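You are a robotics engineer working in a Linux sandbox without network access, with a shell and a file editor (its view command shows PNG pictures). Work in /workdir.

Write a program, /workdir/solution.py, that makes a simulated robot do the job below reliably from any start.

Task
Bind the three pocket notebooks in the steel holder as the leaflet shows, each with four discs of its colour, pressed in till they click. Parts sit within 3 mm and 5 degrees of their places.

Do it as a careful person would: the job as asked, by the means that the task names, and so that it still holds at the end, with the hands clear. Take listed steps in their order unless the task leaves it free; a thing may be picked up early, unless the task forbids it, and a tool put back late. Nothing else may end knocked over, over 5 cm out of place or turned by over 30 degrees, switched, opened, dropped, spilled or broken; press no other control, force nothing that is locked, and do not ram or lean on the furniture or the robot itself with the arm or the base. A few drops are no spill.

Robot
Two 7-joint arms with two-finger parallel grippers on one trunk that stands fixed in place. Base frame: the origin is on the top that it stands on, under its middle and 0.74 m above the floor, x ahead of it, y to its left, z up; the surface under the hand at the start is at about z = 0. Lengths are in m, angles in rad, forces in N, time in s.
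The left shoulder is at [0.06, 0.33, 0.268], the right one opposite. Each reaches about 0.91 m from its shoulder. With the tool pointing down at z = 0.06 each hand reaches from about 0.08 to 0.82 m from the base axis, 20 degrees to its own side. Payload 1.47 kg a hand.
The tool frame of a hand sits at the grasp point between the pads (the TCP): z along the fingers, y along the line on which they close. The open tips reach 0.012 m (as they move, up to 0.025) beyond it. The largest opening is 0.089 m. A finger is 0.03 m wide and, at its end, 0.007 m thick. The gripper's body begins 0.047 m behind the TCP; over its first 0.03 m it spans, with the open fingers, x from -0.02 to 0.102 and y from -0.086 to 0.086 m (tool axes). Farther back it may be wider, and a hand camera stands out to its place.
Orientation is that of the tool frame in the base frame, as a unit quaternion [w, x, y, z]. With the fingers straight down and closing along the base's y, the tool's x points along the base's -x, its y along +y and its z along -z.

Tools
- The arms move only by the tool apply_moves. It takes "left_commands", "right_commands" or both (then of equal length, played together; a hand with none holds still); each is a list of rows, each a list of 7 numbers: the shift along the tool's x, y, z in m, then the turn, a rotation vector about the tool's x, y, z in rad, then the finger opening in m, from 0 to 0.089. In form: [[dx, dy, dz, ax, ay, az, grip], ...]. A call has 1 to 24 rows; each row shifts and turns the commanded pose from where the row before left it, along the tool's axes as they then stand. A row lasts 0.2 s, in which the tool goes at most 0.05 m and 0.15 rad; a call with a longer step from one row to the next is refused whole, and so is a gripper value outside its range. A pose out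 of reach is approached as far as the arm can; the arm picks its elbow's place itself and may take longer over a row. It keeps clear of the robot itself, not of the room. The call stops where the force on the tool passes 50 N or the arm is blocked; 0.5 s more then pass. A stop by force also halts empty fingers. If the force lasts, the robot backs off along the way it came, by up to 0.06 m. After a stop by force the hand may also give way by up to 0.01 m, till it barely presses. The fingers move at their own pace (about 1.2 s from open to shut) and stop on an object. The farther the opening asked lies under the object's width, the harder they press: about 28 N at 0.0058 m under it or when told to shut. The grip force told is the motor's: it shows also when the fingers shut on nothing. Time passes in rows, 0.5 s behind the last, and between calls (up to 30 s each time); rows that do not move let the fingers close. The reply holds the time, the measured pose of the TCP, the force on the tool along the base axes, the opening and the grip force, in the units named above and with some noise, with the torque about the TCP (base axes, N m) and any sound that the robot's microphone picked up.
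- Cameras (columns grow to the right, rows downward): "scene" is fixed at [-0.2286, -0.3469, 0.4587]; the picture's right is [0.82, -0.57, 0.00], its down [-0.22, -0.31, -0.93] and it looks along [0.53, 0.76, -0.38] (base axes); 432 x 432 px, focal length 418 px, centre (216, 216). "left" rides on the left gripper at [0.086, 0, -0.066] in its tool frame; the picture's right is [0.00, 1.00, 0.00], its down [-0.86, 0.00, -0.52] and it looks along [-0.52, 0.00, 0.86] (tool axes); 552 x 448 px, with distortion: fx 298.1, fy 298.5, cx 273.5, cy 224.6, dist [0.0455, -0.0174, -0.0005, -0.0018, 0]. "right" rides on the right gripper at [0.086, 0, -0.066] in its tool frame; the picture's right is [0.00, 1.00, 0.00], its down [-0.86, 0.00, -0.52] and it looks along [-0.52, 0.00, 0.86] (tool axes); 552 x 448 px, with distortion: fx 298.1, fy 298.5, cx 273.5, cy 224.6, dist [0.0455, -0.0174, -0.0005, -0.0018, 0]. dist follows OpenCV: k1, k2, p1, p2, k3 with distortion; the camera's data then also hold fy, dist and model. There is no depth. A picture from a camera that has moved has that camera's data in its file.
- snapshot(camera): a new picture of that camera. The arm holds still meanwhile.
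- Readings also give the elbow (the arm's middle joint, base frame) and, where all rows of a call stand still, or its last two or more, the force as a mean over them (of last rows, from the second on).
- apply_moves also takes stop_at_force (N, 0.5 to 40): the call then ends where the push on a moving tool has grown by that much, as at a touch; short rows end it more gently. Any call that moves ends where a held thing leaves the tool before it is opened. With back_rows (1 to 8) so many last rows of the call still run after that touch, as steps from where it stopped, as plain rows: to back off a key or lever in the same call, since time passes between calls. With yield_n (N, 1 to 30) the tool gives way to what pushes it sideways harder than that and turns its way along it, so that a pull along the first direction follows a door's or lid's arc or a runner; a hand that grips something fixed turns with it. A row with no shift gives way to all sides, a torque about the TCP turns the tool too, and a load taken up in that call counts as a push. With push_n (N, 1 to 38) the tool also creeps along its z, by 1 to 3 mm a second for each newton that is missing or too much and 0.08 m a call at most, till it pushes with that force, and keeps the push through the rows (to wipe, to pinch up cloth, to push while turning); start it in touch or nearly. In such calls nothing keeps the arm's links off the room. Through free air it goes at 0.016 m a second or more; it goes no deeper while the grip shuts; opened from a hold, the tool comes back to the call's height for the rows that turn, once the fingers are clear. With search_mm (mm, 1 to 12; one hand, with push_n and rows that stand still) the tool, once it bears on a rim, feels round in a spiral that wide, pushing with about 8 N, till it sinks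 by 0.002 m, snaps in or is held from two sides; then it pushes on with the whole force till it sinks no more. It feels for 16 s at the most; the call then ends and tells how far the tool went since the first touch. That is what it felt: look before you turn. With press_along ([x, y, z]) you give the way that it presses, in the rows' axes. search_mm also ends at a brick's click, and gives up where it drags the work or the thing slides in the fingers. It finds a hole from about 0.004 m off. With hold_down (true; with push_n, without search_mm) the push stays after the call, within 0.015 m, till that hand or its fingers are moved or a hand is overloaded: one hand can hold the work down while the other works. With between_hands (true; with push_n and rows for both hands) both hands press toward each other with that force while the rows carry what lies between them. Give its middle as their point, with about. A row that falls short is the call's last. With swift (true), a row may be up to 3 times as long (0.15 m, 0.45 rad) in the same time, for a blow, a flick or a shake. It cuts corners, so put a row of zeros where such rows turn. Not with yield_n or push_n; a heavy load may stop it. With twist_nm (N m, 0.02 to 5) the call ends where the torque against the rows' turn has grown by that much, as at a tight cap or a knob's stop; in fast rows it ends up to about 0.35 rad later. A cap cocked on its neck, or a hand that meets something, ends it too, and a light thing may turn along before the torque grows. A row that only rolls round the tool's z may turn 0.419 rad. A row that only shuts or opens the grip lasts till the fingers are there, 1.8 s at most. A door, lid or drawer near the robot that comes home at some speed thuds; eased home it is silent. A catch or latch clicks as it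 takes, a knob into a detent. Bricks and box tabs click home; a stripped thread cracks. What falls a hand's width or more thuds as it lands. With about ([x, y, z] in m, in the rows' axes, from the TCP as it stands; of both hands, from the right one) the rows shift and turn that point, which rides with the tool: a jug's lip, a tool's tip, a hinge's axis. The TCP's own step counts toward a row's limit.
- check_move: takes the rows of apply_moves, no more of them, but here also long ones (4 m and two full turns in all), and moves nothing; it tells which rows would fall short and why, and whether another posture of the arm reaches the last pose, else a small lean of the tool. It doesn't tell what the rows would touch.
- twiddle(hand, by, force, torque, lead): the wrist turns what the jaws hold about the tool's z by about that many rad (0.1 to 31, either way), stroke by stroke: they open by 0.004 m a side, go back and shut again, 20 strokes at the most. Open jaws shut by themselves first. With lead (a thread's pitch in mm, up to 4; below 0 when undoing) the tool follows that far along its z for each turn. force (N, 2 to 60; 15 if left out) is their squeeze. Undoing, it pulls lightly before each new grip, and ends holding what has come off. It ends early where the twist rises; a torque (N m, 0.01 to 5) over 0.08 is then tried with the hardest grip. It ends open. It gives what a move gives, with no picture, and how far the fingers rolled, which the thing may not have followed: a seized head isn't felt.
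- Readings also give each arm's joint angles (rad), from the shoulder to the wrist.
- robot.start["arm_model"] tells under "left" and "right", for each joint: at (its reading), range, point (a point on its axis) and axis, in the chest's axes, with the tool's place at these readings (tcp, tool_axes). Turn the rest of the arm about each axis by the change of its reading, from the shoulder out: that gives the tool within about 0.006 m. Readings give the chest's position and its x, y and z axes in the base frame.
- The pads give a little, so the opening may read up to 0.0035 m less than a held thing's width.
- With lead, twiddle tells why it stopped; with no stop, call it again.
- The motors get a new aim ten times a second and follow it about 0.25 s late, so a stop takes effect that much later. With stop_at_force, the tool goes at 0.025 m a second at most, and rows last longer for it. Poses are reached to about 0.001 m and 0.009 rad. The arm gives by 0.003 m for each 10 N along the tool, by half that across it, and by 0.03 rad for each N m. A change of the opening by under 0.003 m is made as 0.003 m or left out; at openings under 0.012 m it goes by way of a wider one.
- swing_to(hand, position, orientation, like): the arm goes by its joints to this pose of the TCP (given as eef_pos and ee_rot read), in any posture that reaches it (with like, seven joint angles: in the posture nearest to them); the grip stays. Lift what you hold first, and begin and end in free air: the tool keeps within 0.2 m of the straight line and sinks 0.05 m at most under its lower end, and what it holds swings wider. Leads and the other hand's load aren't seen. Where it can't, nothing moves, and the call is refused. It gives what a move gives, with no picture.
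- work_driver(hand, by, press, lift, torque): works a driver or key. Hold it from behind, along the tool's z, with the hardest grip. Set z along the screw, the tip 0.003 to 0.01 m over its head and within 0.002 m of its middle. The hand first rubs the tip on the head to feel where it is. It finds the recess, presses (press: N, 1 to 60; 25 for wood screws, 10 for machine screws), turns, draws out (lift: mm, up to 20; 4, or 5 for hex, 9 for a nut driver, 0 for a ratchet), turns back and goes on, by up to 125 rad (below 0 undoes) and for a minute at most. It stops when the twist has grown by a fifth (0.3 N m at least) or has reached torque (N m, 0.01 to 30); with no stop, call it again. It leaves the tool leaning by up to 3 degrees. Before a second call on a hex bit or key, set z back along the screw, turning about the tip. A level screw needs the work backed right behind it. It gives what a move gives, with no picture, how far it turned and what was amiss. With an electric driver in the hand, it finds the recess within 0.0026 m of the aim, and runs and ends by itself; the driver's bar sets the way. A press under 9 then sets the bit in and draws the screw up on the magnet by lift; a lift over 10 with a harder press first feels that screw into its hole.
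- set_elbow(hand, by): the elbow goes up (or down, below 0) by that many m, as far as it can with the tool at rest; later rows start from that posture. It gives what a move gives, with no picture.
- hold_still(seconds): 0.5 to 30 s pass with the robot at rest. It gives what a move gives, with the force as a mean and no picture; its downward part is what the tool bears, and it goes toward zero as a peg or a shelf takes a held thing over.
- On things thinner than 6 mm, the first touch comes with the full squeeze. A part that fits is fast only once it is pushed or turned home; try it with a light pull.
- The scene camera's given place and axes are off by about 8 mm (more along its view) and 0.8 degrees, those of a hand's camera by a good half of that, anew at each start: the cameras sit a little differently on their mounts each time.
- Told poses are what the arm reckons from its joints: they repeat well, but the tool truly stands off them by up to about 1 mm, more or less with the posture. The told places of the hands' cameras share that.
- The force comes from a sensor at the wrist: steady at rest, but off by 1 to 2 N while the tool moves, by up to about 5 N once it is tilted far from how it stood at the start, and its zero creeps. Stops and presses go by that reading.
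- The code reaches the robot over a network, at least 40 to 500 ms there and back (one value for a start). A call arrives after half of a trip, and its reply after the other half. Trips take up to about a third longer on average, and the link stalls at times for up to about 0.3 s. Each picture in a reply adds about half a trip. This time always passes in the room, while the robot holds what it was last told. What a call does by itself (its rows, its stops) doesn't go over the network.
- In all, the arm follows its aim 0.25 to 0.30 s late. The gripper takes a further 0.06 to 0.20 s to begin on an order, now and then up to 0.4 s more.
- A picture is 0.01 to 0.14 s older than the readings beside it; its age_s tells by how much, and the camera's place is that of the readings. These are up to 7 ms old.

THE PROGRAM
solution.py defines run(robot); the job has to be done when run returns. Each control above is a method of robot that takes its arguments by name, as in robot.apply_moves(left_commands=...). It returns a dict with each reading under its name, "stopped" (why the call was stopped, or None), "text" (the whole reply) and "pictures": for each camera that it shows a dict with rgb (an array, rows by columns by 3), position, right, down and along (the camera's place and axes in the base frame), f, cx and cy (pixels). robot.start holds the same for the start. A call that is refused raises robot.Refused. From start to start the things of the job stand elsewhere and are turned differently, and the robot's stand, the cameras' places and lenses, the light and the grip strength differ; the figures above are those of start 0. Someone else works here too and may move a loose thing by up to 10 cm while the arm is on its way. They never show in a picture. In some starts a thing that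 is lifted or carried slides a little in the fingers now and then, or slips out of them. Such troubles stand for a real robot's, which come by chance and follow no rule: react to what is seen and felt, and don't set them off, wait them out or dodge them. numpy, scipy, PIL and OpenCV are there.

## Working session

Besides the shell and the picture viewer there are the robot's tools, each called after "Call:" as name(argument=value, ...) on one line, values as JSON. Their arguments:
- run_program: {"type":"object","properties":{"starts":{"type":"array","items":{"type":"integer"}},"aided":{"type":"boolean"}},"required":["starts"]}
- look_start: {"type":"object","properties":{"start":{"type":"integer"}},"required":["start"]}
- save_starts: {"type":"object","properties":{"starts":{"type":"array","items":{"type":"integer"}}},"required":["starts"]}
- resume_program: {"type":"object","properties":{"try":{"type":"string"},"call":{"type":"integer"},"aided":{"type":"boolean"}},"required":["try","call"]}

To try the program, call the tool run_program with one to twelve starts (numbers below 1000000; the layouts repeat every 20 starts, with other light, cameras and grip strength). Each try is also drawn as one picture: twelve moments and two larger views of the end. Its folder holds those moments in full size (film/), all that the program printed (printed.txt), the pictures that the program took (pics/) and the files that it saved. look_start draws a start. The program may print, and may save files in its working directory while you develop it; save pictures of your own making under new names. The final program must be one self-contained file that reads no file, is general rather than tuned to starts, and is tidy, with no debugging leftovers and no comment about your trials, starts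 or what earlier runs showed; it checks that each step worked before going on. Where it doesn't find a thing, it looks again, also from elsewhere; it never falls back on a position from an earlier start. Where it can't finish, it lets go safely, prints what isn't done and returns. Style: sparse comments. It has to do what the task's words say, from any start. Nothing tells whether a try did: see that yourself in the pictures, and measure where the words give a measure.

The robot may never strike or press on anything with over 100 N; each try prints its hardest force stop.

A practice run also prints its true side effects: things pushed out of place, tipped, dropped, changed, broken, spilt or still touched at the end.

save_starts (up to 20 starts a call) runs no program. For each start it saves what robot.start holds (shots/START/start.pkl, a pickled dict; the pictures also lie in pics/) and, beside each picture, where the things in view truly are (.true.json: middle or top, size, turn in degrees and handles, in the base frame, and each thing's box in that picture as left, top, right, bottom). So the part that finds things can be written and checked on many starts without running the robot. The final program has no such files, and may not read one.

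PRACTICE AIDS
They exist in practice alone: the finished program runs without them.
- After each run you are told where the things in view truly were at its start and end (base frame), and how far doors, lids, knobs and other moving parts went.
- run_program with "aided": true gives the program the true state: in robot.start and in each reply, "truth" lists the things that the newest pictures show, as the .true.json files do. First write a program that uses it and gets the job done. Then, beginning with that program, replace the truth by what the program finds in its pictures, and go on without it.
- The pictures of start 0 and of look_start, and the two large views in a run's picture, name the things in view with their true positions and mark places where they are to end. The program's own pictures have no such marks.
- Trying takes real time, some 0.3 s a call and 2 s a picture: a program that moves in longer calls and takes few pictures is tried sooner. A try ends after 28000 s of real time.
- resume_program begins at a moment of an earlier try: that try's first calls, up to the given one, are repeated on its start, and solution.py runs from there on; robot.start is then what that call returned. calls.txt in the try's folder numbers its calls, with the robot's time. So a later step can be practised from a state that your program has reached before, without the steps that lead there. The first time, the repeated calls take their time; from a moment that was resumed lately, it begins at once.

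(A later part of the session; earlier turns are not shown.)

```bash
cd /workdir/runs; grep "fits\|books\|racked\|trace\|BOOK" 043_start59/trace.txt | cut -c1-200; grep -B1 "fits" 043_start59/trace.txt | head -3 | cut -c1-100;  grep "snapshot" 043_start59/trace.txt | head -12 | tr '\n' ' '; grep -h "fits" 038_*/trace.txt 043_*/trace.txt | cut -c1-150
```

```text
    fits [0.8  0.73]
    books [array([0.2563, 0.4889])]
    fits [1.   1.   1.   1.   1.   1.   0.77 0.73 0.73]
    books [array([0.2563, 0.4889]), array([0.1336, 0.4548]), array([0.1917, 0.4835])]
    BOOK red left 1.0310857993842526 1.3070402109318655 0.032876553231625215 0.4999999999999999
    racked [-0.0022 -0.0009  0.    ] -0.004154739301454047 0.9857142857142858
    BOOK yellow left 0.2632628338871767 0.52683793234802 -7.347880794884119e-19 -1.2246467991473532e-16
    trace 0.6714285714285714 0.7285714285714285 [ 0.0024 -0.0072  0.0056] [-0.0164 -0.      0.0102]
    racked [ 0.0025 -0.0025  0.    ] 0.006803957691084772 0.6714285714285714
    trace 0.7 0.5945945945945946 [0.0002 0.0052 0.0017] [-0.1165  0.      0.    ]
    fits [1.   1.   1.   1.   0.91 0.91 0.73 0.73]
    books [array([0.1315, 0.4533]), array([0.2487, 0.5113])]
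    BOOK yellow left 0.3106740004973268 0.5620917406953674 -7.347880794884119e-19 -1.2246467991473532e-16
    racked [-0.0001 -0.0001  0.    ] 0.001085659150669549 0.9428571428571428
    BOOK blue left 1.09108245616178 1.4858793743254555 0.032876553231625215 0.4999999999999999
    racked [ 0.0003 -0.0005  0.    ] 0.0007437626144540244 1.0
    fits [0.87 0.87]
    books [array([0.1211, 0.4673])]
    BOOK blue left 1.0964582923967439 1.548393256015339 0.017876553231625215 0.4999999999999999
    trace 0.6714285714285714 0.9285714285714286 [ 0.004  -0.0014  0.0083] [ 0.1923 -0.     -0.0798]
    racked [ 0.004  -0.0014  0.0083] -0.07934235707877674 0.9285714285714286
all three notebooks are bound
    tray [0.2365 0.1095] 0.97596157 rybryrbybbry
    fits [0.8  0.73]
--
  #1 snapshot left   #2 snapshot right   #5 snapshot left   #9 snapshot right   #12 snapshot left   #14 snapshot left   #16 snapshot left   #18 snapshot left   #23 snapshot left   #31 snapshot left   #38 snapshot left   #43 snapshot left     fits [0.86 0.73]
    fits []
    fits [1. 1. 1. 1. 1.]
    fits []
    fits [1. 1. 1. 1. 1.]
    fits [1. 1. 1. 1. 1.]
    fits [1.   1.   0.79 0.74 0.74]
    fits []
    fits [1.   1.   1.   1.   1.   1.   0.74]
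    fits [1.   1.   1.   0.99 0.99 0.76 0.73 0.73]
    fits [1.   1.   1.   1.   0.99 0.99 0.77 0.77 0.73 0.73]
    fits []
    fits [1. 1. 1. 1. 1. 1.]
    fits [1.   1.   1.   0.83]
    fits [1.   1.   1.   1.   0.91 0.91 0.73 0.73 0.73]
    fits [0.97 0.97 0.9 ]
    fits []
    fits []
    fits [1.   1.   1.   1.   1.   1.   0.79 0.77 0.76 0.76 0.76 0.76]
    fits []
    fits [1.   1.   1.   1.   1.   1.   0.74]
    fits [1.   1.   1.   1.   0.97 0.97]
    fits [1.   1.   1.   1.   0.99 0.77 0.77 0.74 0.73 0.73]
    fits [1.   1.   0.96 0.96]
    fits [1.   1.   1.   1.   1.   0.74 0.74 0.74]
    fits []
    fits []
    fits [1.   1.   1.   1.   1.   1.   0.73 0.73]
    fits []
    fits [1. 1. 1. 1. 1. 1.]
    fits [1.   1.   0.91 0.91]
    fits [0.76 0.74 0.73 0.73]
    fits [1. 1. 1. 1. 1. 1.]
    fits [0.8  0.73]
    fits [1.   1.   1.   1.   1.   1.   0.77 0.73 0.73]
    fits [1.   1.   1.   1.   0.91 0.91 0.73 0.73]
    fits [0.87 0.87]
    fits [1.]
    fits [1.   1.   1.   1.   1.   1.   0.76]
    fits []
    fits [1.   1.   1.   1.   1.   0.74 0.74 0.73 0.73]
    fits [1.   1.   0.97 0.97]
    fits [1.   1.   1.   1.   1.   0.73]
    fits [0.87 0.87 0.74]
    fits [1. 1. 1. 1. 1. 1.]
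    fits [1.   1.   1.   1.   1.   1.   0.74 0.74]
```

```bash
cd /workdir/dev; wc -l p*.py; cat mk.sh; cat p4_table.py
```

```text
   93 p0_head.py
   88 p1_kin.py
  205 p2_arm.py
  417 p3_vis.py
  272 p4_table.py
  422 p5_job.py
    6 pic.py
 1503 total
#!/bin/bash
# mk.sh [extra.py] -> dev build; mk.sh rel -> clean build
cd /workdir/dev
if [ "$1" = rel ]; then cat p[0-9]_*.py | grep -v '  #dev$' | sed 's/#rel //' > ../solution.py
else cat p[0-9]_*.py "$@" rec.py > ../solution.py; fi
python3 -c "import ast;ast.parse(open('../solution.py').read())"
# ---------------------------------------------------------------- the table

Way = namedtuple('Way', 'cost arm posture pose opening')


def cheapest(ways):
    return sorted(filter(None, ways), key=lambda way: way[0])


def solid(pose, half_x, half_y, top):
    return inverse(frame((*pose[:2, 3], 0), turn(2, heading(pose)))), np.array([half_x, half_y, top])


class Table:
    """Knows where the things are, and how the hands get among them."""

    def __init__(self, robot):
        self.robot, self.state = robot, robot.start
        self.random = np.random.default_rng(0)
        self.arms = [Arm(self, name) for name in HANDS]
        hands = [arm.pose[1, 3] for arm in self.arms]
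        self.room = [min(-0.5, min(hands) - 0.2), max(0.5, max(hands) + 0.2)]
        self.middle, self.back = np.mean(hands), 0.41
        self.holder = self.tray = None
        self.racked, self.seats, self.standing, self.fitted = {}, {}, set(), set()
        self.overviews, self.vacant, self.bare, self.lost_at = [], [], [], None
        self.clicks = 0

    def call(self, tool, **arguments):
        reply = getattr(self.robot, tool)(**arguments)
        if 'clock' in reply:
            self.state = reply
        self.clicks += any(sound in str(reply.get('heard')) for sound in ('snap', 'click'))
        return reply

    def pocket(self, colour):
        return self.holder @ shift(POCKETS[colour], 0, HELD_TOP)

    def slot(self, colour, number):
        return self.pocket(colour) @ shift(0, SLOTS[number], DISC_SEATED)

    def seat(self, number):
        return self.tray @ frame(TRAY_SEATS[number])

    def is_vacant(self, pose):
        return any(length((pose - empty)[:3, 3]) < 0.007 for empty in self.vacant)

    def placed(self):
        """The corners of each part that is in the holder."""
        return ([carry(self.pocket(colour), BOOK_CORNERS) for colour in self.standing] +
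                [carry(self.slot(*place), DISC_CORNERS) for place in self.fitted])

    # -------- room to move

    def leaflet_foot(self, y):
        """How far back the table is known to be free of the leaflets."""
        spans = [(pose[0, 3] + size, pose[1, 3], 0.1) for pose, size in
                 [(self.tray, 0.105)] + [(book, 0.04) for book in self.racked.values()] if pose is not None]
        foot = np.full(np.shape(y), self.back)
        for x, middle, half in spans + self.bare:
            foot = np.maximum(foot, x - (abs(y - middle) - half).clip(0))
        return foot

    def note_bare(self, views, place, size):
        """Records the farthest strip of bare table that is seen behind a fallen part."""
        for x in np.arange(min(place[0] + 0.08, self.back + 0.19), self.back, -0.005):
            strip = box([x], place[1] + np.linspace(-0.08, 0.08, 17), [0])
            green = np.max([look_up(view.free * view.kinds['green'], view.project(strip)) for view in views], axis=0)
            if ((green > 0.5) | (length((strip - place)[:, :2]) < size / 2 + 0.004)).all():
                self.bare.append((x, place[1], 0.06))
                return

    def solids(self):
        things = [solid(self.holder, 9, 9, 0), solid(self.holder, *PLATE_HALF, PLATE_TOP),
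                  solid(self.tray, *TRAY_HALF, TRAY_TOP)]
        things += [solid(self.tray @ shift(i * TRAY_PITCH), 0.0175, TRAY_HALF[1], BAR_TOP) for i in (-1, 0, 1)]
        things += [solid(self.pocket(colour), 0.011, 0.058, RIM_TOP) for colour in COLOURS]
        things += [solid(book, *BOOK_HALF, book[2, 3])
                   for book in (*self.racked.values(), *map(self.pocket, self.standing))]
        discs = [self.seat(i) for i in self.seats] + [self.slot(*place) for place in self.fitted]
        return things + [solid(disc, 0.012, DISC_HALF, disc[2, 3] + DISC_RADIUS) for disc in discs]

    def gap(self, T, opening):
        balls = hand_balls(opening)
        return min((length((abs(carry(into @ T, balls[:, :3])) - half).clip(0)) - balls[:, 3]).min()
                   for into, half in self.solids())

    def way(self, arm, T, opening, rise):
        """How an arm comes down to a pose from above, if it can."""
        gap = self.gap(T, opening)
        if gap < 0.002:
            return None
        cost, postures = arm.plan([shift(z=rise) @ T, T], arm.joints)
        if not np.isfinite(cost):
            return None
        return Way(cost + 1.5 * np.arccos(min(-T[2, 2], 1)) + 400 * max(0.005 - gap, 0), arm, postures[0], T, opening)

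    def approach(self, ways):
        for way in cheapest(ways)[:6]:
            with suppress(NoWay):
                way.arm.travel(way.posture)
                if way.arm.reaches(way.pose):
                    return way
            dbg('shunned', way.arm.name, way.pose[:3, 3], way.posture, way.arm.clearance(way.posture))  #dev
            way.arm.shunned.append(way.posture)
        raise NoWay('no arm gets there')

    # -------- looking

    def look_at(self, point, distance, arms=None, slant=0.1, dislike=lambda yaw: 0):
        """A picture with the point in the part of the view that the fingers leave free."""
        options = []
        for arm, yaw, extra in itertools.product(arms or self.arms, np.arange(16) * np.pi / 8, (0, 0.2, -0.2)):
            axes = downward(yaw, 0.3 - slant - extra)
            eye = point + distance * turn(2, yaw) @ turn(1, -slant - extra) @ Z
            cost, q = arm.plan([frame(eye - axes @ arm.mount[:3, 3], axes)], arm.joints)
            if np.isfinite(cost) and arm.clearance(q)[0] > 0.012 and arm.lowest(q)[0] > CRUISE:
                options.append((cost + 2 * abs(extra) + dislike(yaw), arm, q[0]))
        for _, arm, q in cheapest(options)[:8]:
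            with suppress(NoWay):
                arm.travel(q)
                arm.set_grip(OPEN)
                return arm.look()
        raise NoWay('no camera gets there')

    def circle(self, point, distance, arms=None, slant=0.1, dislike=lambda yaw: 0):
        """Pictures of a point, each from another side."""
        yaws = []
        for _ in range(4):
            view = self.look_at(point, distance, arms, slant, lambda yaw: dislike(yaw) + sum(
                2 * max(np.cos(yaw - used) + 0.2, 0) ** 2 for used in yaws))
            yaws.append(heading(view.tool) + np.pi)
            yield view

    def scan(self, places):
        """The overviews that are still good, then new ones of these places."""
        yield from list(self.overviews)
        for x, y in places:
            try:
                view = self.look_at(np.array([x, np.clip(y, self.room[0] + 0.1, self.room[1] - 0.1), 0]), 0.4)
            except NoWay:
                continue
            self.overviews.append(view)
            yield view

    def beside_holder(self, side):
        return self.holder[:2, 3] + [1, side] * np.array(
            [(-0.04, 0.22), (-0.12, 0.2), (0, 0.35), (0.05, 0.2), (-0.12, 0.33), (-0.12, 0), (0, -0.25)])

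    def survey_holder(self):
        for arm in self.arms:
            share = calibrate(arm, [arm.look()])[1]  #dev
            dbg('fingers', share, arm.camera_error)  #dev
            #rel calibrate(arm, [arm.look()])
        for view in self.scan([(0.29, self.middle + y) for y in (0.08, -0.15, 0.3, -0.35, 0, 0.2, -0.25)]):
            holder, score = find_holder(view)
            dbg('find_holder', holder[:2, 3], score)  #dev
            if score > 0.6:
                self.holder, self.back = holder, holder[0, 3] + 0.11
                self.room = [min(self.room[0], holder[1, 3] - 0.52), max(self.room[1], holder[1, 3] + 0.52)]
                return self.choose_rests()
        raise Trouble('the holder is not found')

    def choose_rests(self):
        for arm in self.arms:
            outward = np.sign(arm.kin.shoulder[1]) * np.arange(0, 1.5, 0.1)
            options = [arm.plan([frame(arm.kin.shoulder + turn(2, a) @ [0.3, 0, 0.06], downward(a + np.pi))])
                       for a in outward]
            arm.rest = cheapest((cost - 0.5 * abs(a), q) for a, (cost, q) in zip(outward, options))[0][1][0]
        for arm in self.arms:
            arm.stays = False

    def survey_discs(self):
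        for view in self.scan(self.beside_holder(-1)):
            tray, score = find_tray(view)
            dbg('find_tray', tray[:2, 3], score)  #dev
            if score > 0.78:
                break
        else:
            raise Trouble('the disc tray is not found')
        self.tray, self.seats = tray, {}
        for view in itertools.islice(self.circle(tray[:3, 3], 0.27), 3):
            closer, score = find_tray(view)
            if score > 0.78:
                self.tray = facing(closer, tray)
            self.seats.update((i, colour) for i, colour in seat_colours(view, self.tray).items()
                              if not self.is_vacant(self.seat(i)))
            dbg('tray', self.tray[:2, 3], score, ''.join(self.seats.get(i, '-')[0] for i in range(12)))  #dev
            if len(self.seats) + len(self.fitted) >= len(TRAY_SEATS):
                break

    def survey_books(self):
        wanted = [colour for colour in COLOURS if colour not in self.standing]
        books = []
        for view in self.scan(self.beside_holder(1)):
            for book in itertools.filterfalse(self.is_vacant, find_books(view)):
                if not any(overlap(book, other) for other in (*books, *map(self.pocket, self.standing))):
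                    books.append(facing(book, self.holder))
            dbg('books', [b[:2, 3] for b in books])  #dev
            if len(books) >= len(wanted):
                break
        self.racked = self.name_books(books, wanted) if books else {}

    def name_books(self, books, colours):
        """Tells the notebooks by their covers; from all sides where one is missing, since it may lean on another."""
        shares, complete = np.zeros((len(books), len(colours))), len(books) == len(colours)
        for view in self.circle(np.mean(books, axis=0)[:3, 3] - 0.02 * Z, 0.26, slant=0.55,
                                dislike=lambda yaw: 4 * np.sin(yaw - heading(books[0])) ** 2):
            shares = np.maximum(shares, [[cover_share(view, book, colour) for colour in colours] for book in books])
            rows, columns = linear_sum_assignment(-shares)
            dbg('votes', shares.ravel())  #dev
            sure = (shares[rows, columns] < 0.6).sum() <= complete
            if sure and complete:
                break
        if not sure:
            raise Trouble('the colours of the notebooks are not seen')
        return {colours[j]: books[i] for i, j in zip(rows, columns)}

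    def examine(self, place, colour, form):
        """Looks at a patch of colour from several sides; gives its pose if it has the form of the part."""
        views, outlines = [], []
        with suppress(NoWay):
            for view in self.circle(place, 0.22 + form.size, slant=0.35):
                view.hide(self.placed())
                views.append(view)
                found = [(length(at - place), planes) for at, planes in patches(view, colour, form.size)]
                outlines += [planes for distance, planes in cheapest(found)[:1] if distance < form.size]
                if len(outlines) >= 3:
                    pose, share = fit_patches(np.array(outlines), place, form)
                    print('stray', colour, pose[:3, 3], 'tilt %.0f share %.2f' % (np.degrees(np.arccos(pose[2, 2])), share), true_near(pose[:3, 3]))  #dev
                    if share > (0.75 if len(outlines) == 3 else 0.62):
                        self.note_bare(self.overviews + views, pose[:3, 3], form.size)
                        dbg('bare', self.leaflet_foot(place[1]), self.back)  #dev
                        return pose
                if len(views) - len(outlines) > 1:
                    break

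    def find_stray(self, colour, side, form):
        """Searches the table for a fallen part; gives its pose, z along its upward normal."""
        for arm in self.arms:
            self.prepare(arm)
        near = self.beside_holder(side)[0] if self.lost_at is None else self.lost_at
        tried = []
        self.overviews.clear()
        for overview in self.scan([near, self.holder[:2, 3], *self.beside_holder(side)]):
            overview.hide(self.placed())
            for _, place in cheapest((length(at[:2] - near), at) for at, _ in patches(overview, colour, form.size)):
                self.note_bare(self.overviews, place, form.size)
                if 0.03 < place[0] < self.leaflet_foot(place[1]) + 0.05 and all(length(place - at) > 0.02 for at in tried):
                    tried.append(place)
                    pose = self.examine(place, colour, form)
                    if pose is not None:
                        return pose
        self.vacant.clear()
        raise Trouble(f'a {colour} part is not found')

    def prepare(self, arm):
        """Measures the holder and an arm's camera against each other, from two sides."""
        views = []
        for view in () if arm.calibrated else self.circle(self.holder[:3, 3] + 0.02 * Z, 0.25, [arm]):
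            view.hide(self.placed())
            views.append(view)
            if len(views) > 1:
                holder, share = calibrate(arm, views[-2:], self.holder)
                dbg('calibrated', arm.name, share, arm.camera_error, holder[:3, 3], heading(holder))  #dev
                if share > 0.6:
                    self.holder, arm.calibrated = holder, True
                    break
        if not arm.calibrated:
            raise Trouble('the holder is not seen clearly')
```

```bash
cd /workdir/dev; cat p0_head.py p3_vis.py
```

```text
"""Stands three notebooks in the steel holder and presses four discs of its colour into each."""
import itertools
from collections import namedtuple
from contextlib import suppress

import cv2
import numpy as np
from scipy import ndimage
from scipy.optimize import least_squares, linear_sum_assignment
from scipy.spatial.transform import Rotation

HANDS = ('left', 'right')
COLOURS = ('red', 'yellow', 'blue')
X, Y, Z = np.eye(3)


class Trouble(Exception):
    """A step did not work."""


class NoWay(Trouble):
    """The arm cannot get there."""


# ---------------------------------------------------------------- frames

def frame(position=(0, 0, 0), rotation=np.eye(3)):
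    T = np.eye(4)
    T[:3, :3], T[:3, 3] = rotation, position
    return T


def turn(axis, angle):
    angle = np.asarray(angle, float)
    i, j = (axis + 1) % 3, (axis + 2) % 3
    R = np.zeros(angle.shape + (3, 3))
    R[..., axis, axis] = 1
    R[..., i, i] = R[..., j, j] = np.cos(angle)
    R[..., j, i] = np.sin(angle)
    R[..., i, j] = -R[..., j, i]
    return R


def shift(x=0.0, y=0.0, z=0.0):
    return frame((x, y, z))


def spin(axis, angle):
    return frame(rotation=turn(axis, angle))


def nudge(six):
    return frame(six[:3], cv2.Rodrigues(np.array(six[3:6], float))[0])


def inverse(T):
    return frame(-T[:3, :3].T @ T[:3, 3], T[:3, :3].T)


def carry(T, points):
    return np.asarray(points, float) @ T[:3, :3].T + T[:3, 3]


def rotvec(R):
    return Rotation.from_matrix(R[:3, :3]).as_rotvec()


def length(v):
    return np.linalg.norm(v, axis=-1)


def unit(v):
    return v / np.maximum(length(v), 1e-12)[..., None]


def heading(T):
    return np.arctan2(T[1, 0], T[0, 0])


def box(x, y, z):
    return np.array(list(itertools.product(x, y, z)), float)


def facing(pose, reference):
    """The pose, or its half turn, whichever is turned more like the reference."""
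    return pose if pose[:3, 0] @ reference[:3, 0] >= 0 else pose @ spin(2, np.pi)


def downward(yaw, lean=0.0):
    """Tool axes with the fingers down and the camera facing along yaw; lean steepens its view."""
    return turn(2, yaw) @ turn(1, np.pi + lean)


# ---------------------------------------------------------------- shapes of the parts
# A notebook's frame: middle of its punched edge, x across the covers, y along the edge, z up.
# A disc's frame: its middle, y along its axle.

BOOK_HALF, BOOK_HEIGHT = np.array([0.0055, 0.0525]), 0.074
BOOK_CORNERS = box(*np.outer(BOOK_HALF, (-1, 1)), (0, -BOOK_HEIGHT))
HUES = {'red': (-0.4, 0.42), 'yellow': (0.42, 1.45), 'blue': (-2.8, -1.3)}
SLOTS = 0.0254 * np.array([-1.5, -0.5, 0.5, 1.5])
RACKED_TOP, HELD_TOP = 0.086, 0.082
DISC_RADIUS, DISC_HALF, DISC_SEATED = 0.014, 0.0025, 0.0055
DISC_CORNERS = box(*np.outer([DISC_RADIUS, DISC_HALF, DISC_RADIUS], (-1, 1)))
DISC_CROWN = turn(1, np.linspace(-1.4, 1.4, 9)) @ Z * (DISC_RADIUS - DISC_HALF)
TRAY_HALF, TRAY_TOP, TRAY_PITCH, BAR_TOP = np.array([0.088, 0.075]), 0.012, 0.062, 0.019
TRAY_SEATS = box((-1, 0, 1), (-1.5, -0.5, 0.5, 1.5), [1]) * [TRAY_PITCH, 0.038, TRAY_TOP + DISC_RADIUS]
POCKETS = dict(zip(COLOURS, (-0.065, 0.0, 0.065)))
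PLATE_HALF, PLATE_TOP, RIM_TOP = np.array([0.095, 0.077]), 0.0085, 0.038

# A lying part: its width, the error of its outline, and how far it reaches along directions in its own axes.
Form = namedtuple('Form', 'size slack reach')
DISC_FORM = Form(2 * DISC_RADIUS, 0.0007, lambda along: (DISC_RADIUS - DISC_HALF) * length(along[..., :2]) + DISC_HALF)
COVER_FORM = Form(0.12, 0.0025, lambda along: abs(along) @ [0.047, 0.037, 0])


def outline(points, tangents, normals):
    return np.stack(np.broadcast_arrays(points, tangents, normals), axis=1).astype(float)


def segment(a, b, normal, count):
    return outline(np.linspace(a, b, count), unit(np.subtract(b, a)), normal)


def rectangle(middle, half_x, half_y, along_x, along_y):
    sides = []
    for s in (-1, 1):
        for across, along, half, count in ((X * s * half_x, Y, half_y, along_y), (Y * s * half_y, X, half_x, along_x)):
            reach = along * half * (1 - 1 / (count + 0.5))
            sides.append(segment(middle + across - reach, middle + across + reach, unit(across), count))
    return np.concatenate(sides)


def ring(count):
    angle = np.arange(count) * 2 * np.pi / count
    return np.c_[np.cos(angle), np.sin(angle), np.zeros(count)]


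def dots(colour):
    return np.concatenate([outline([POCKETS[colour], y, PLATE_TOP] + 0.006 * ring(12), np.cross(Z, ring(12)), ring(12))
                           for y in (-0.068, 0.068)])


RIMS = np.concatenate([shape for x in POCKETS.values() for s in (-1, 1) for shape in (
    rectangle(np.array([x + s * 0.00968, 0, RIM_TOP]), 0.0012, 0.058, 0, 10),
    rectangle(np.array([x, s * 0.0569, RIM_TOP]), 0.005, 0.0012, 4, 0))])
HOLDER_EDGES = [(RIMS, 'white')] + [(dots(colour), colour) for colour in COLOURS]
PAGE_BLOCKS = np.r_[-BOOK_HALF[1], (SLOTS[:, None] + [-0.0018, 0.0018]).ravel(), BOOK_HALF[1]].reshape(-1, 2)
PAGES = np.concatenate([rectangle(Y * (a + b) / 2, 0.0048, (b - a) / 2, 3, 4) for a, b in PAGE_BLOCKS])
BOOK_EDGES = [(PAGES, 'white')]


def finger_edges(opening):
    tip, sides = tip_reach(opening), []
    for s in (-1, 1):
        def at(x, y, z):
            return np.array([x, s * (opening / 2 + y), tip - z])
        sides += [segment(at(.01625, .00695, .006), at(.01625, .00695, .016), s * Y, 5),
                  segment(at(.0083, .0139, .021), at(.0083, .0139, .036), s * Y, 6),
                  segment(at(-.0144, 0, .007), at(-.0144, 0, .032), -s * Y, 8),
                  segment(at(-.01, 0, 0), at(.01, 0, 0), -s * Y, 6),
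                  segment(at(.01625, .0035, .0012), at(.01625, .0055, .0012), Z, 4)]
    return np.concatenate(sides)


def disc_edges(eye):
    """The silhouette of a disc's rounded rim, seen from a point in its frame."""
    ray = unit(-eye)
    wide = unit(np.cross(ray, Y) + 1e-6 * X)
    narrow = np.cross(ray, wide)
    squash = max(abs(ray[1]), 0.02)
    flat = np.r_[ring(24) * [squash, 1, 0], ring(14)]
    normals = unit(flat[:, :1] * wide + flat[:, 1:2] * narrow)
    points = (DISC_RADIUS - DISC_HALF) * unit(normals * [1, 0, 1]) + DISC_HALF * normals
    return outline(points, np.cross(ray, normals), normals)


# ---------------------------------------------------------------- vision

class View:
    def __init__(self, picture, arm):
        self.arm, self.opening = arm, arm.read('opening')
        axes = np.array([picture['right'], picture['down'], picture['along']], float).T
        self.told = frame(picture['position'], Rotation.from_matrix(axes).as_matrix())
        self.lens = np.array([[picture['f'], 0, picture['cx']], [0, picture.get('fy', picture['f']), picture['cy']],
                              [0, 0, 1.0]])
        self.distortion = np.array(picture.get('dist', np.zeros(5)), float)
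        rgb = np.asarray(picture['rgb'], np.float32)
        r, g, b = np.moveaxis((rgb / 255) ** 2.2, 2, 0)
        self.light = {'white': np.minimum(np.minimum(r, g), b), 'dark': -(r + g + b) / 3, 'wood': r - g,
                      'red': r - 1.8 * g, 'yellow': g - 2 * b, 'blue': (b - r).clip(0)}
        r, g, b = np.moveaxis(cv2.GaussianBlur(rgb, (0, 0), 0.6), 2, 0)
        top, low = np.maximum(np.maximum(r, g), b) + 12, np.minimum(np.minimum(r, g), b)

        def ramp(value, start, full):
            return ((value / top - start) / (full - start)).clip(0, 1)

        self.kinds = {'red': ramp(np.minimum(r - 1.6 * g + 0.6 * b, r - b), 0.22, 0.42),
                      'yellow': ramp(np.minimum(2 * g - r - b, r - b), 0.2, 0.36),
                      'blue': ramp(np.minimum(b - g, b - 1.5 * r + 0.3 * g), 0.15, 0.3),
                      'wood': ramp(np.minimum(3 * (r - g) + 20, r - b), 0.08, 0.25),
                      'green': ramp(g - (r + b) / 2, 0.05, 0.09),
                      'grey': ramp(np.maximum(2.5 * (g - (r + b) / 2), 0.7 * abs(r - b)), 0.26, 0.14),
                      'pale': np.log(low + 25), 'hue': np.arctan2(np.sqrt(3) * (g - b), 2 * r - g - b)}
        self.tints = {'red': 3.3 * (r - 1.6 * g + 0.6 * b) / (top + 25), 'blue': 2.7 * (b - np.maximum(r, g)) / (top + 25),
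                      'yellow': 5 * np.minimum(2 * g - r - b, 0.6 * (r - b)) / (top + 25)}
        self.kinds['vivid'] = sum(self.kinds[colour] for colour in COLOURS)
        self.hidden = []
        self.hide()

    @property
    def camera(self):
        return self.told @ nudge(self.arm.camera_error)

    @property
    def tool(self):
        return self.told @ inverse(self.arm.mount)

    def pixels(self, points):
        x, y = np.moveaxis(points[..., :2] / points[..., 2:].clip(1e-3), -1, 0).clip(-1.3, 1.3)
        k1, k2, p1, p2, k3 = self.distortion
        r = x * x + y * y
        gain = 1 + r * (k1 + r * (k2 + r * k3))
        bent = np.stack([x * gain + 2 * p1 * x * y + p2 * (r + 2 * x * x),
                         y * gain + 2 * p2 * x * y + p1 * (r + 2 * y * y)], axis=-1)
        return bent * np.diag(self.lens)[:2] + self.lens[:2, 2]

    def project(self, points):
        return self.pixels(carry(inverse(self.camera), points))

    def on_plane(self, pixels, z):
        flat = cv2.undistortPoints(np.array(pixels, float).reshape(-1, 1, 2), self.lens, self.distortion)[:, 0]
        camera = self.camera
        rays = np.c_[flat, np.ones(len(flat))] @ camera[:3, :3].T
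        return camera[:3, 3] + rays * (z - camera[2, 3]) / np.minimum(rays[:, 2:], -1e-3)

    def hide(self, things=()):
        """Masks what the fingers cover, and the things whose corners are given."""
        self.hidden += things
        to_camera = inverse(self.arm.mount @ nudge(self.arm.camera_error))
        tip, y = tip_reach(self.opening), self.opening / 2
        finger = [box((-.0145, .0164), (y, y + .007), (tip, tip - .04)),
                  box((-.008, .0085), (y + .002, y + .014), (tip - .016, tip - .05)),
                  np.r_[box((-.016, .016), (y + .002, y + .02), (tip - .04,)),
                        box((-.016, .016), (y + .002, y + .052), (-.05,))],
                  box((-.025, .026), (0, .045), (-.052, -.06))]
        covered = [self.pixels(carry(to_camera, shape * [1, s, 1])) for shape in finger for s in (-1, 1)]
        covered += map(self.project, self.hidden)
        self.free = np.pad(np.ones(np.subtract(self.light['dark'].shape, 6), np.float32), 3)
        for pixels in covered:
            hull = cv2.convexHull(pixels.round().astype(np.int32))
            cv2.fillConvexPoly(self.free, hull, 0)
            cv2.polylines(self.free, [hull], True, 0, 6)

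    def sample(self, kind, points):
        """The values of a kind at those of the points that are in sight."""
        pixels = self.project(points)
        return look_up(self.kinds[kind], pixels)[look_up(self.free, pixels) > 0.9]

    def share(self, kind, points):
        values = self.sample(kind, points)
        return values.mean() if len(values) else np.nan

    def edges(self, to_camera, shape, channel, reach):
        """Where the picture shows each point of an outline, searched across the outline."""
        here, ahead, outside = (self.pixels(carry(to_camera, shape[:, 0] + 1e-4 * step))
                                for step in (0, shape[:, 1], shape[:, 2]))
        along = unit(ahead - here)
        across = along[:, ::-1] * [1, -1]
        across *= np.sign(((outside - here) * across).sum(1))[:, None]
        steps = np.arange(-reach - 3, reach + 3.01, 0.25)
        grid = here[:, None, None] + across[:, None, None] * steps[:, None, None] + \
            along[:, None, None] * np.array([[-1.0], [0], [1]])
        slope = -4 * ndimage.gaussian_filter1d(look_up(self.light[channel], grid).mean(2), 3, order=1)[:, 12:-12]
        level = 0.01 - look_up(self.light['dark'], grid).mean((1, 2))
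        steps = steps[12:-12]
        peaks = (slope[:, 1:-1] >= slope[:, :-2]) & (slope[:, 1:-1] > slope[:, 2:])
        best = 1 + (peaks * slope[:, 1:-1] * (1 - 0.5 * (steps[1:-1] / reach) ** 2)).argmax(1)
        a, b, c = (slope[np.arange(len(best)), best + k] for k in (-1, 0, 1))
        offset = steps[best] + 0.125 * ((a - c) / np.minimum(a - 2 * b + c, -1e-9)).clip(-1, 1)
        sight = look_up(np.ones_like(self.free) if channel == 'dark' else self.free, here) > 0.9
        return here + across * offset[:, None], across, sight & (b >= np.maximum(a, c)) & (b > 0.04 * level), sight


def look_up(image, pixels):
    return ndimage.map_coordinates(image, [pixels[..., 1], pixels[..., 0]], order=1)


def fit(tracks, spread, reaches=(8, 4, 2)):
    """Fits outlines to pictures. A track is (view, outline, channel, function: unknowns -> frame in the camera).

    Gives the unknowns, the share of the points in sight that lie on an edge, and their number."""
    spread = np.array(spread, float)
    x = np.zeros(len(spread))
    for reach in reaches:
        found = [view.edges(place(x * spread), shape, channel, reach) for view, shape, channel, place in tracks]

        def errors(x):
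            return np.concatenate([((view.pixels(carry(place(x * spread), shape[ok, 0])) - at[ok]) * across[ok]).sum(1)
                                   for (view, shape, _, place), (at, across, ok, _) in zip(tracks, found)])

        def cost(x):
            e = errors(x) / (0.2 * reach)
            return np.r_[np.sign(e) * np.sqrt(np.log1p(e * e)), x]

        x = least_squares(cost, x, max_nfev=15, xtol=1e-4, ftol=1e-4).x
    good = (abs(errors(x)) < 1.2).sum()
    return x * spread, good / max(sum(sight.sum() for *_, sight in found), 1), good


def refine(view, pose, shapes, spread, reaches=(8, 4, 2)):
    """Corrects a pose by a shift and turn in its own axes; zeros in spread stay fixed."""
    free = np.eye(6)[np.nonzero(spread)]
    seen = inverse(view.camera) @ pose
    tracks = [(view, shape, channel, lambda x: seen @ nudge(x @ free)) for shape, channel in shapes]
    x, share, count = fit(tracks, free @ spread, reaches)
    return pose @ nudge(x @ free), share if count >= 8 else 0.0


def search(view, pattern, yaws, count, apart=0.03):
    """The best level poses of a pattern of (kind, points, weight) in a picture."""
    cell, pad = 0.0025, 56
    xs, ys = np.arange(0.0, 0.56, cell), view.camera[1, 3] + np.arange(-0.36, 0.36, cell)
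    layers = []
    for kind, points, weight in pattern:
        pixels = view.project(np.stack(np.meshgrid(xs, ys, points[0, 2], indexing='ij'), -1)[:, :, 0])
        sight = look_up(view.free, pixels) > 0.9
        values = cv2.GaussianBlur(look_up(view.kinds[kind], pixels), (0, 0), 0.7) * weight
        unseen = np.percentile(values[sight], 20) if sight.any() else 0
        layers.append(np.pad(np.where(sight, values, unseen), pad, constant_values=unseen) / len(points))
    best, best_yaw = np.full((len(xs), len(ys)), -np.inf, np.float32), np.zeros((len(xs), len(ys)))
    for yaw in yaws:
        score = np.zeros_like(best)
        for layer, (_, points, _) in zip(layers, pattern):
            for i, j, _ in (pad + points @ turn(2, yaw).T / cell).round().astype(int):
                score += layer[i:i + len(xs), j:j + len(ys)]
        best_yaw[score > best] = yaw
        best = np.maximum(best, score)
    for _ in range(count):
        i, j = np.unravel_index(best.argmax(), best.shape)
        best[np.hypot(xs[:, None] - xs[i], ys - ys[j]) < apart] = -np.inf
        yield frame((xs[i], ys[j], 0), turn(2, best_yaw[i, j]))


LEVEL = np.array([0.01, 0.01, 0, 0, 0, 0.1])
HALF_TURN = np.radians(np.arange(-90, 90, 4))


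def calibrate(arm, views, holder=None):
    """Finds how the camera truly sits, from the open fingers and, if given, from the holder."""
    mount = arm.mount
    if holder is None:
        shape = finger_edges(views[0].opening)
        steps = np.arange(-0.0105, 0.011, 0.0015)
        shifts = box(steps, steps, 2 * steps)
        inside, outside = (carry(inverse(mount), shape[:, 0] + s * 0.0012 * shape[:, 2]) - shifts[:, None] for s in (-1, 1))
        contrast = sum((look_up(view.kinds['pale'], view.pixels(outside)) -
                        look_up(view.kinds['pale'], view.pixels(inside))).clip(-0.3, 0.3).mean(1) for view in views)
        arm.camera_error = np.r_[shifts[contrast.argmax()], 0, 0, 0]
    guess = arm.camera_error * [1, 1, 1, 0, 0, 0]
    tracks = [(view, finger_edges(view.opening), 'dark', lambda x: inverse(mount @ nudge(guess + x[:6]))) for view in views]
    if holder is not None:
        tracks += [(view, shape, channel, lambda x, told=view.told:
                    inverse(told @ nudge(guess + x[:6])) @ holder @ shift(*x[6:8]) @ spin(2, x[8]))
                   for view in views for shape, channel in HOLDER_EDGES]
    x, share, _ = fit(tracks, [.005, .005, .008, .004, .004, .004, .01, .01, .05], (8, 5, 3, 2))
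    arm.camera_error = guess + x[:6]
    for view in views:
        view.hide()
    return (None if holder is None else holder @ shift(*x[6:8]) @ spin(2, x[8])), share


def find_holder(view):
    pattern = [(colour, box([x], (-0.068, 0.068), [PLATE_TOP]), 0.5) for colour, x in POCKETS.items()]
    pattern += [('grey', box((-.088, -.04, -.025, .025, .04, .088), np.linspace(-.07, .07, 5), [PLATE_TOP]), 2)]
    found = [refine(view, pose, HOLDER_EDGES, LEVEL, (5, 3, 2))
             for pose in search(view, pattern, np.r_[HALF_TURN, HALF_TURN + np.pi], 3, 0.01)]
    pose, share = max(found, key=lambda f: f[1])
    whole = len(view.sample('grey', carry(pose, RIMS[:, 0]))) / len(RIMS)
    return pose, share * whole


def find_tray(view):
    middle = Z * TRAY_TOP
    pattern = [('wood', rectangle(middle, *(TRAY_HALF - 0.005), 8, 8)[:, 0], 1),
               ('wood', rectangle(middle, *(TRAY_HALF + 0.007), 8, 8)[:, 0], -1),
               ('wood', box((-TRAY_PITCH / 2, TRAY_PITCH / 2), np.linspace(-0.06, 0.06, 5), [TRAY_TOP]), 0.3),
               ('vivid', TRAY_SEATS + 0.005 * Z, 0.3)]
    shapes = [(rectangle(middle, *TRAY_HALF, 14, 14), 'wood')]
    found = []
    for pose in search(view, pattern, HALF_TURN, 2, 0.08):
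        pose, _ = refine(view, pose, shapes, LEVEL, (6, 3))
        score = sum(weight * view.sample(kind, carry(pose, points)).sum() / len(points)
                    for kind, points, weight in pattern[:3])
        found.append((pose, score / 1.3))
    return max(found, key=lambda f: f[1])


def seat_colours(view, tray):
    """The colours of the discs that stand in the tray, by seat."""
    shares = np.nan_to_num([[view.share(colour, carry(tray, seat + DISC_CROWN)) for colour in COLOURS]
                            for seat in TRAY_SEATS])
    return {i: COLOURS[share.argmax()] for i, share in enumerate(shares) if share.max() > 0.22}


def in_slot(view, slot, colour):
    """Judges by the far half of the rim, which has no cover behind it."""
    near_side = carry(inverse(slot), view.camera[:3, 3])[0]
    return view.share(colour, carry(slot, DISC_CROWN[DISC_CROWN[:, 0] * near_side <= 0])) > 0.35


def find_disc(view, pose, colour, reach):
    """The level shift of a pose at which a disc's silhouette best covers its colour, and how well it does."""
    steps = np.linspace(-reach, reach, 49)
    shifts = box(steps, steps, [0]) @ pose[:3, :3]
    shape = disc_edges(carry(inverse(pose), view.camera[:3, 3]))
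    pixels = view.project(carry(pose, shifts[:, None, None] + shape[:, 0] + [[[-1e-3]], [[1e-3]]] * shape[:, 2]))
    without_glints = cv2.morphologyEx(view.tints[colour], cv2.MORPH_CLOSE, None, iterations=4)
    inside, outside = np.moveaxis(look_up(without_glints, pixels), 1, 0)
    score = np.tanh(1.5 * (inside - outside)).mean(1)
    weight = np.exp(30 * (score - score.max()))
    return pose @ frame(weight @ shifts / weight.sum()), score.max()


def cover_share(view, book, colour):
    """How much of a standing notebook's cover is seen to have the hue of this colour."""
    eye = carry(inverse(book), view.camera[:3, 3])
    face = box([np.sign(eye[0]) * BOOK_HALF[0]], (-.035, -.022, .022, .035), (-.018, -.026, -.034))
    hues = view.sample('hue', carry(book, face))
    low, high = HUES[colour]
    return ((low < hues) & (hues < high)).sum() / len(face) * (abs(unit(eye)[0]) > 0.15)


def find_books(view):
    """The standing notebooks in a picture, the clearest first; one may come more than once."""
    along, top = np.linspace(-0.047, 0.047, 12), [RACKED_TOP]
    pattern = [('pale', box((-0.002, 0.002), along, top), 1),
               ('pale', np.r_[box((-0.009, 0.009), along, top), box([0], (-.06, -.057, .057, .06), top)], -1)]
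    found = []
    for pose, y in itertools.product(search(view, pattern, HALF_TURN, 8, 0.04), (0, -.008, .008, -.022, .022)):
        book, share = refine(view, pose @ shift(0, y, RACKED_TOP), BOOK_EDGES, LEVEL, (5, 3, 2))
        found.append((1 - share * len(view.sample('pale', carry(book, PAGES[:, 0]))) / len(PAGES), book))
    dbg('fits', np.array([1 - m for m, b in cheapest(found) if m < 0.28]).round(2))  #dev
    return [book for misfit, book in cheapest(found) if misfit < 0.2]


def overlap(book, other):
    return (abs(carry(inverse(book), other[:3, 3])) < [0.02, 0.08, 0.03]).all()


def trace_book(view, expected, spread):
    """A notebook's pose from close by. It counts as tilted or raised only where that fits clearly better."""
    reaches = (16, 10, 5, 2)
    plain = refine(view, expected, BOOK_EDGES, spread, reaches)
    if plain[1] > 0.8:
        return plain
    loose = max((refine(view, expected @ shift(y=y) @ spin(0, tilt), BOOK_EDGES, np.maximum(spread, [0, 0, .01, .1, 0, 0]),
                        reaches) for y in (0, -0.008, 0.008) for tilt in (0, -0.15, 0.15)), key=lambda f: f[1])
    dbg('trace', plain[1], loose[1], (inverse(expected) @ loose[0])[:3, 3], rotvec(inverse(expected) @ loose[0]))  #dev
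    return loose if loose[1] > plain[1] + 0.2 else plain


def patches(view, colour, size):
    """For each patch of a colour about that wide: its place near the table, and the planes of sight that touch it."""
    tint, least = view.tints[colour], {'red': 0.75, 'yellow': 1.0, 'blue': 0.33}[colour]
    high, low = cv2.dilate(tint, None, iterations=3), cv2.erode(tint, None, iterations=3)
    over = np.where(high * view.free > least, tint - np.minimum((high + low) / 2, 1.3 * least), -1)
    fine = cv2.resize(over, None, fx=3, fy=3)
    eye = view.camera[:3, 3]
    for contour in cv2.findContours(np.uint8(fine > 0), cv2.RETR_EXTERNAL, cv2.CHAIN_APPROX_SIMPLE)[0]:
        hull = view.on_plane((cv2.convexHull(contour) - 1) / 3, 0.015)
        middle, radius = cv2.minEnclosingCircle(np.float32(hull[:, :2]))
        if 0.7 < 2 * radius / size < 1.35:
            planes = unit(np.cross(hull[(hull @ ring(40).T).argmax(0)] - eye, np.cross(Z, ring(40))))
            yield np.array([*middle, 0.015]), np.c_[planes, planes @ eye]


def fit_patches(planes, place, form):
    """The pose, z along its upward normal, at which a flat part touches each view's planes, and the share it touches."""
    normals, distances = planes[..., :3], planes[..., 3]

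    def errors(x):
        pose, fringe, view_offsets = nudge(x), x[6], 0.0007 * x[7:].reshape(-1, 1, 2)
        gaps = normals @ pose[:3, 3] - distances + form.reach(normals @ pose[:3, :3])
        return ((gaps + (normals[..., :2] * view_offsets).sum(2)) / form.slack + fringe).ravel()

    def cost(x):
        return np.r_[2 * errors(x), x[3:5], x[6], np.repeat(0.3 * x[7:], 20)]

    rest = np.zeros(1 + 2 * len(planes))
    turns = np.r_[np.outer(np.arange(-2, 2) * np.pi / 4, Z), 1.1 * ring(6)]
    fits = [least_squares(cost, np.r_[place, start, rest], loss='cauchy', x_scale=np.r_[1, 1, 1, 50, 50, 50, rest + 1000],
                          max_nfev=60) for start in turns]
    x = min(fits, key=lambda f: f.cost).x
    pose = nudge(x)
    return pose if pose[2, 2] > 0 else pose @ spin(0, np.pi), (abs(errors(x)) < 1).mean() * (-1.1 < x[6] < 2.2)


def book_under(view, cover, colour):
    """The pose of the notebook under a cover. Its punched edge is the upper one, or else the one with notches."""
    books = [cover @ frame((0, s * BOOK_HEIGHT / 2, -BOOK_HALF[0]), np.c_[Z, s * X, s * Y]) for s in (1, -1)]

    def notched(book):
        shares = [view.share(colour, carry(book, box([BOOK_HALF[0]], SLOTS + y, (-0.004, -0.006))))
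                  for y in np.linspace(-0.006, 0.006, 13)]
        return np.nan_to_num(np.ptp(shares))

    dbg('notched', [notched(book) for book in books])  #dev
    return max(books, key=lambda book: book[2, 2] + notched(book))
```

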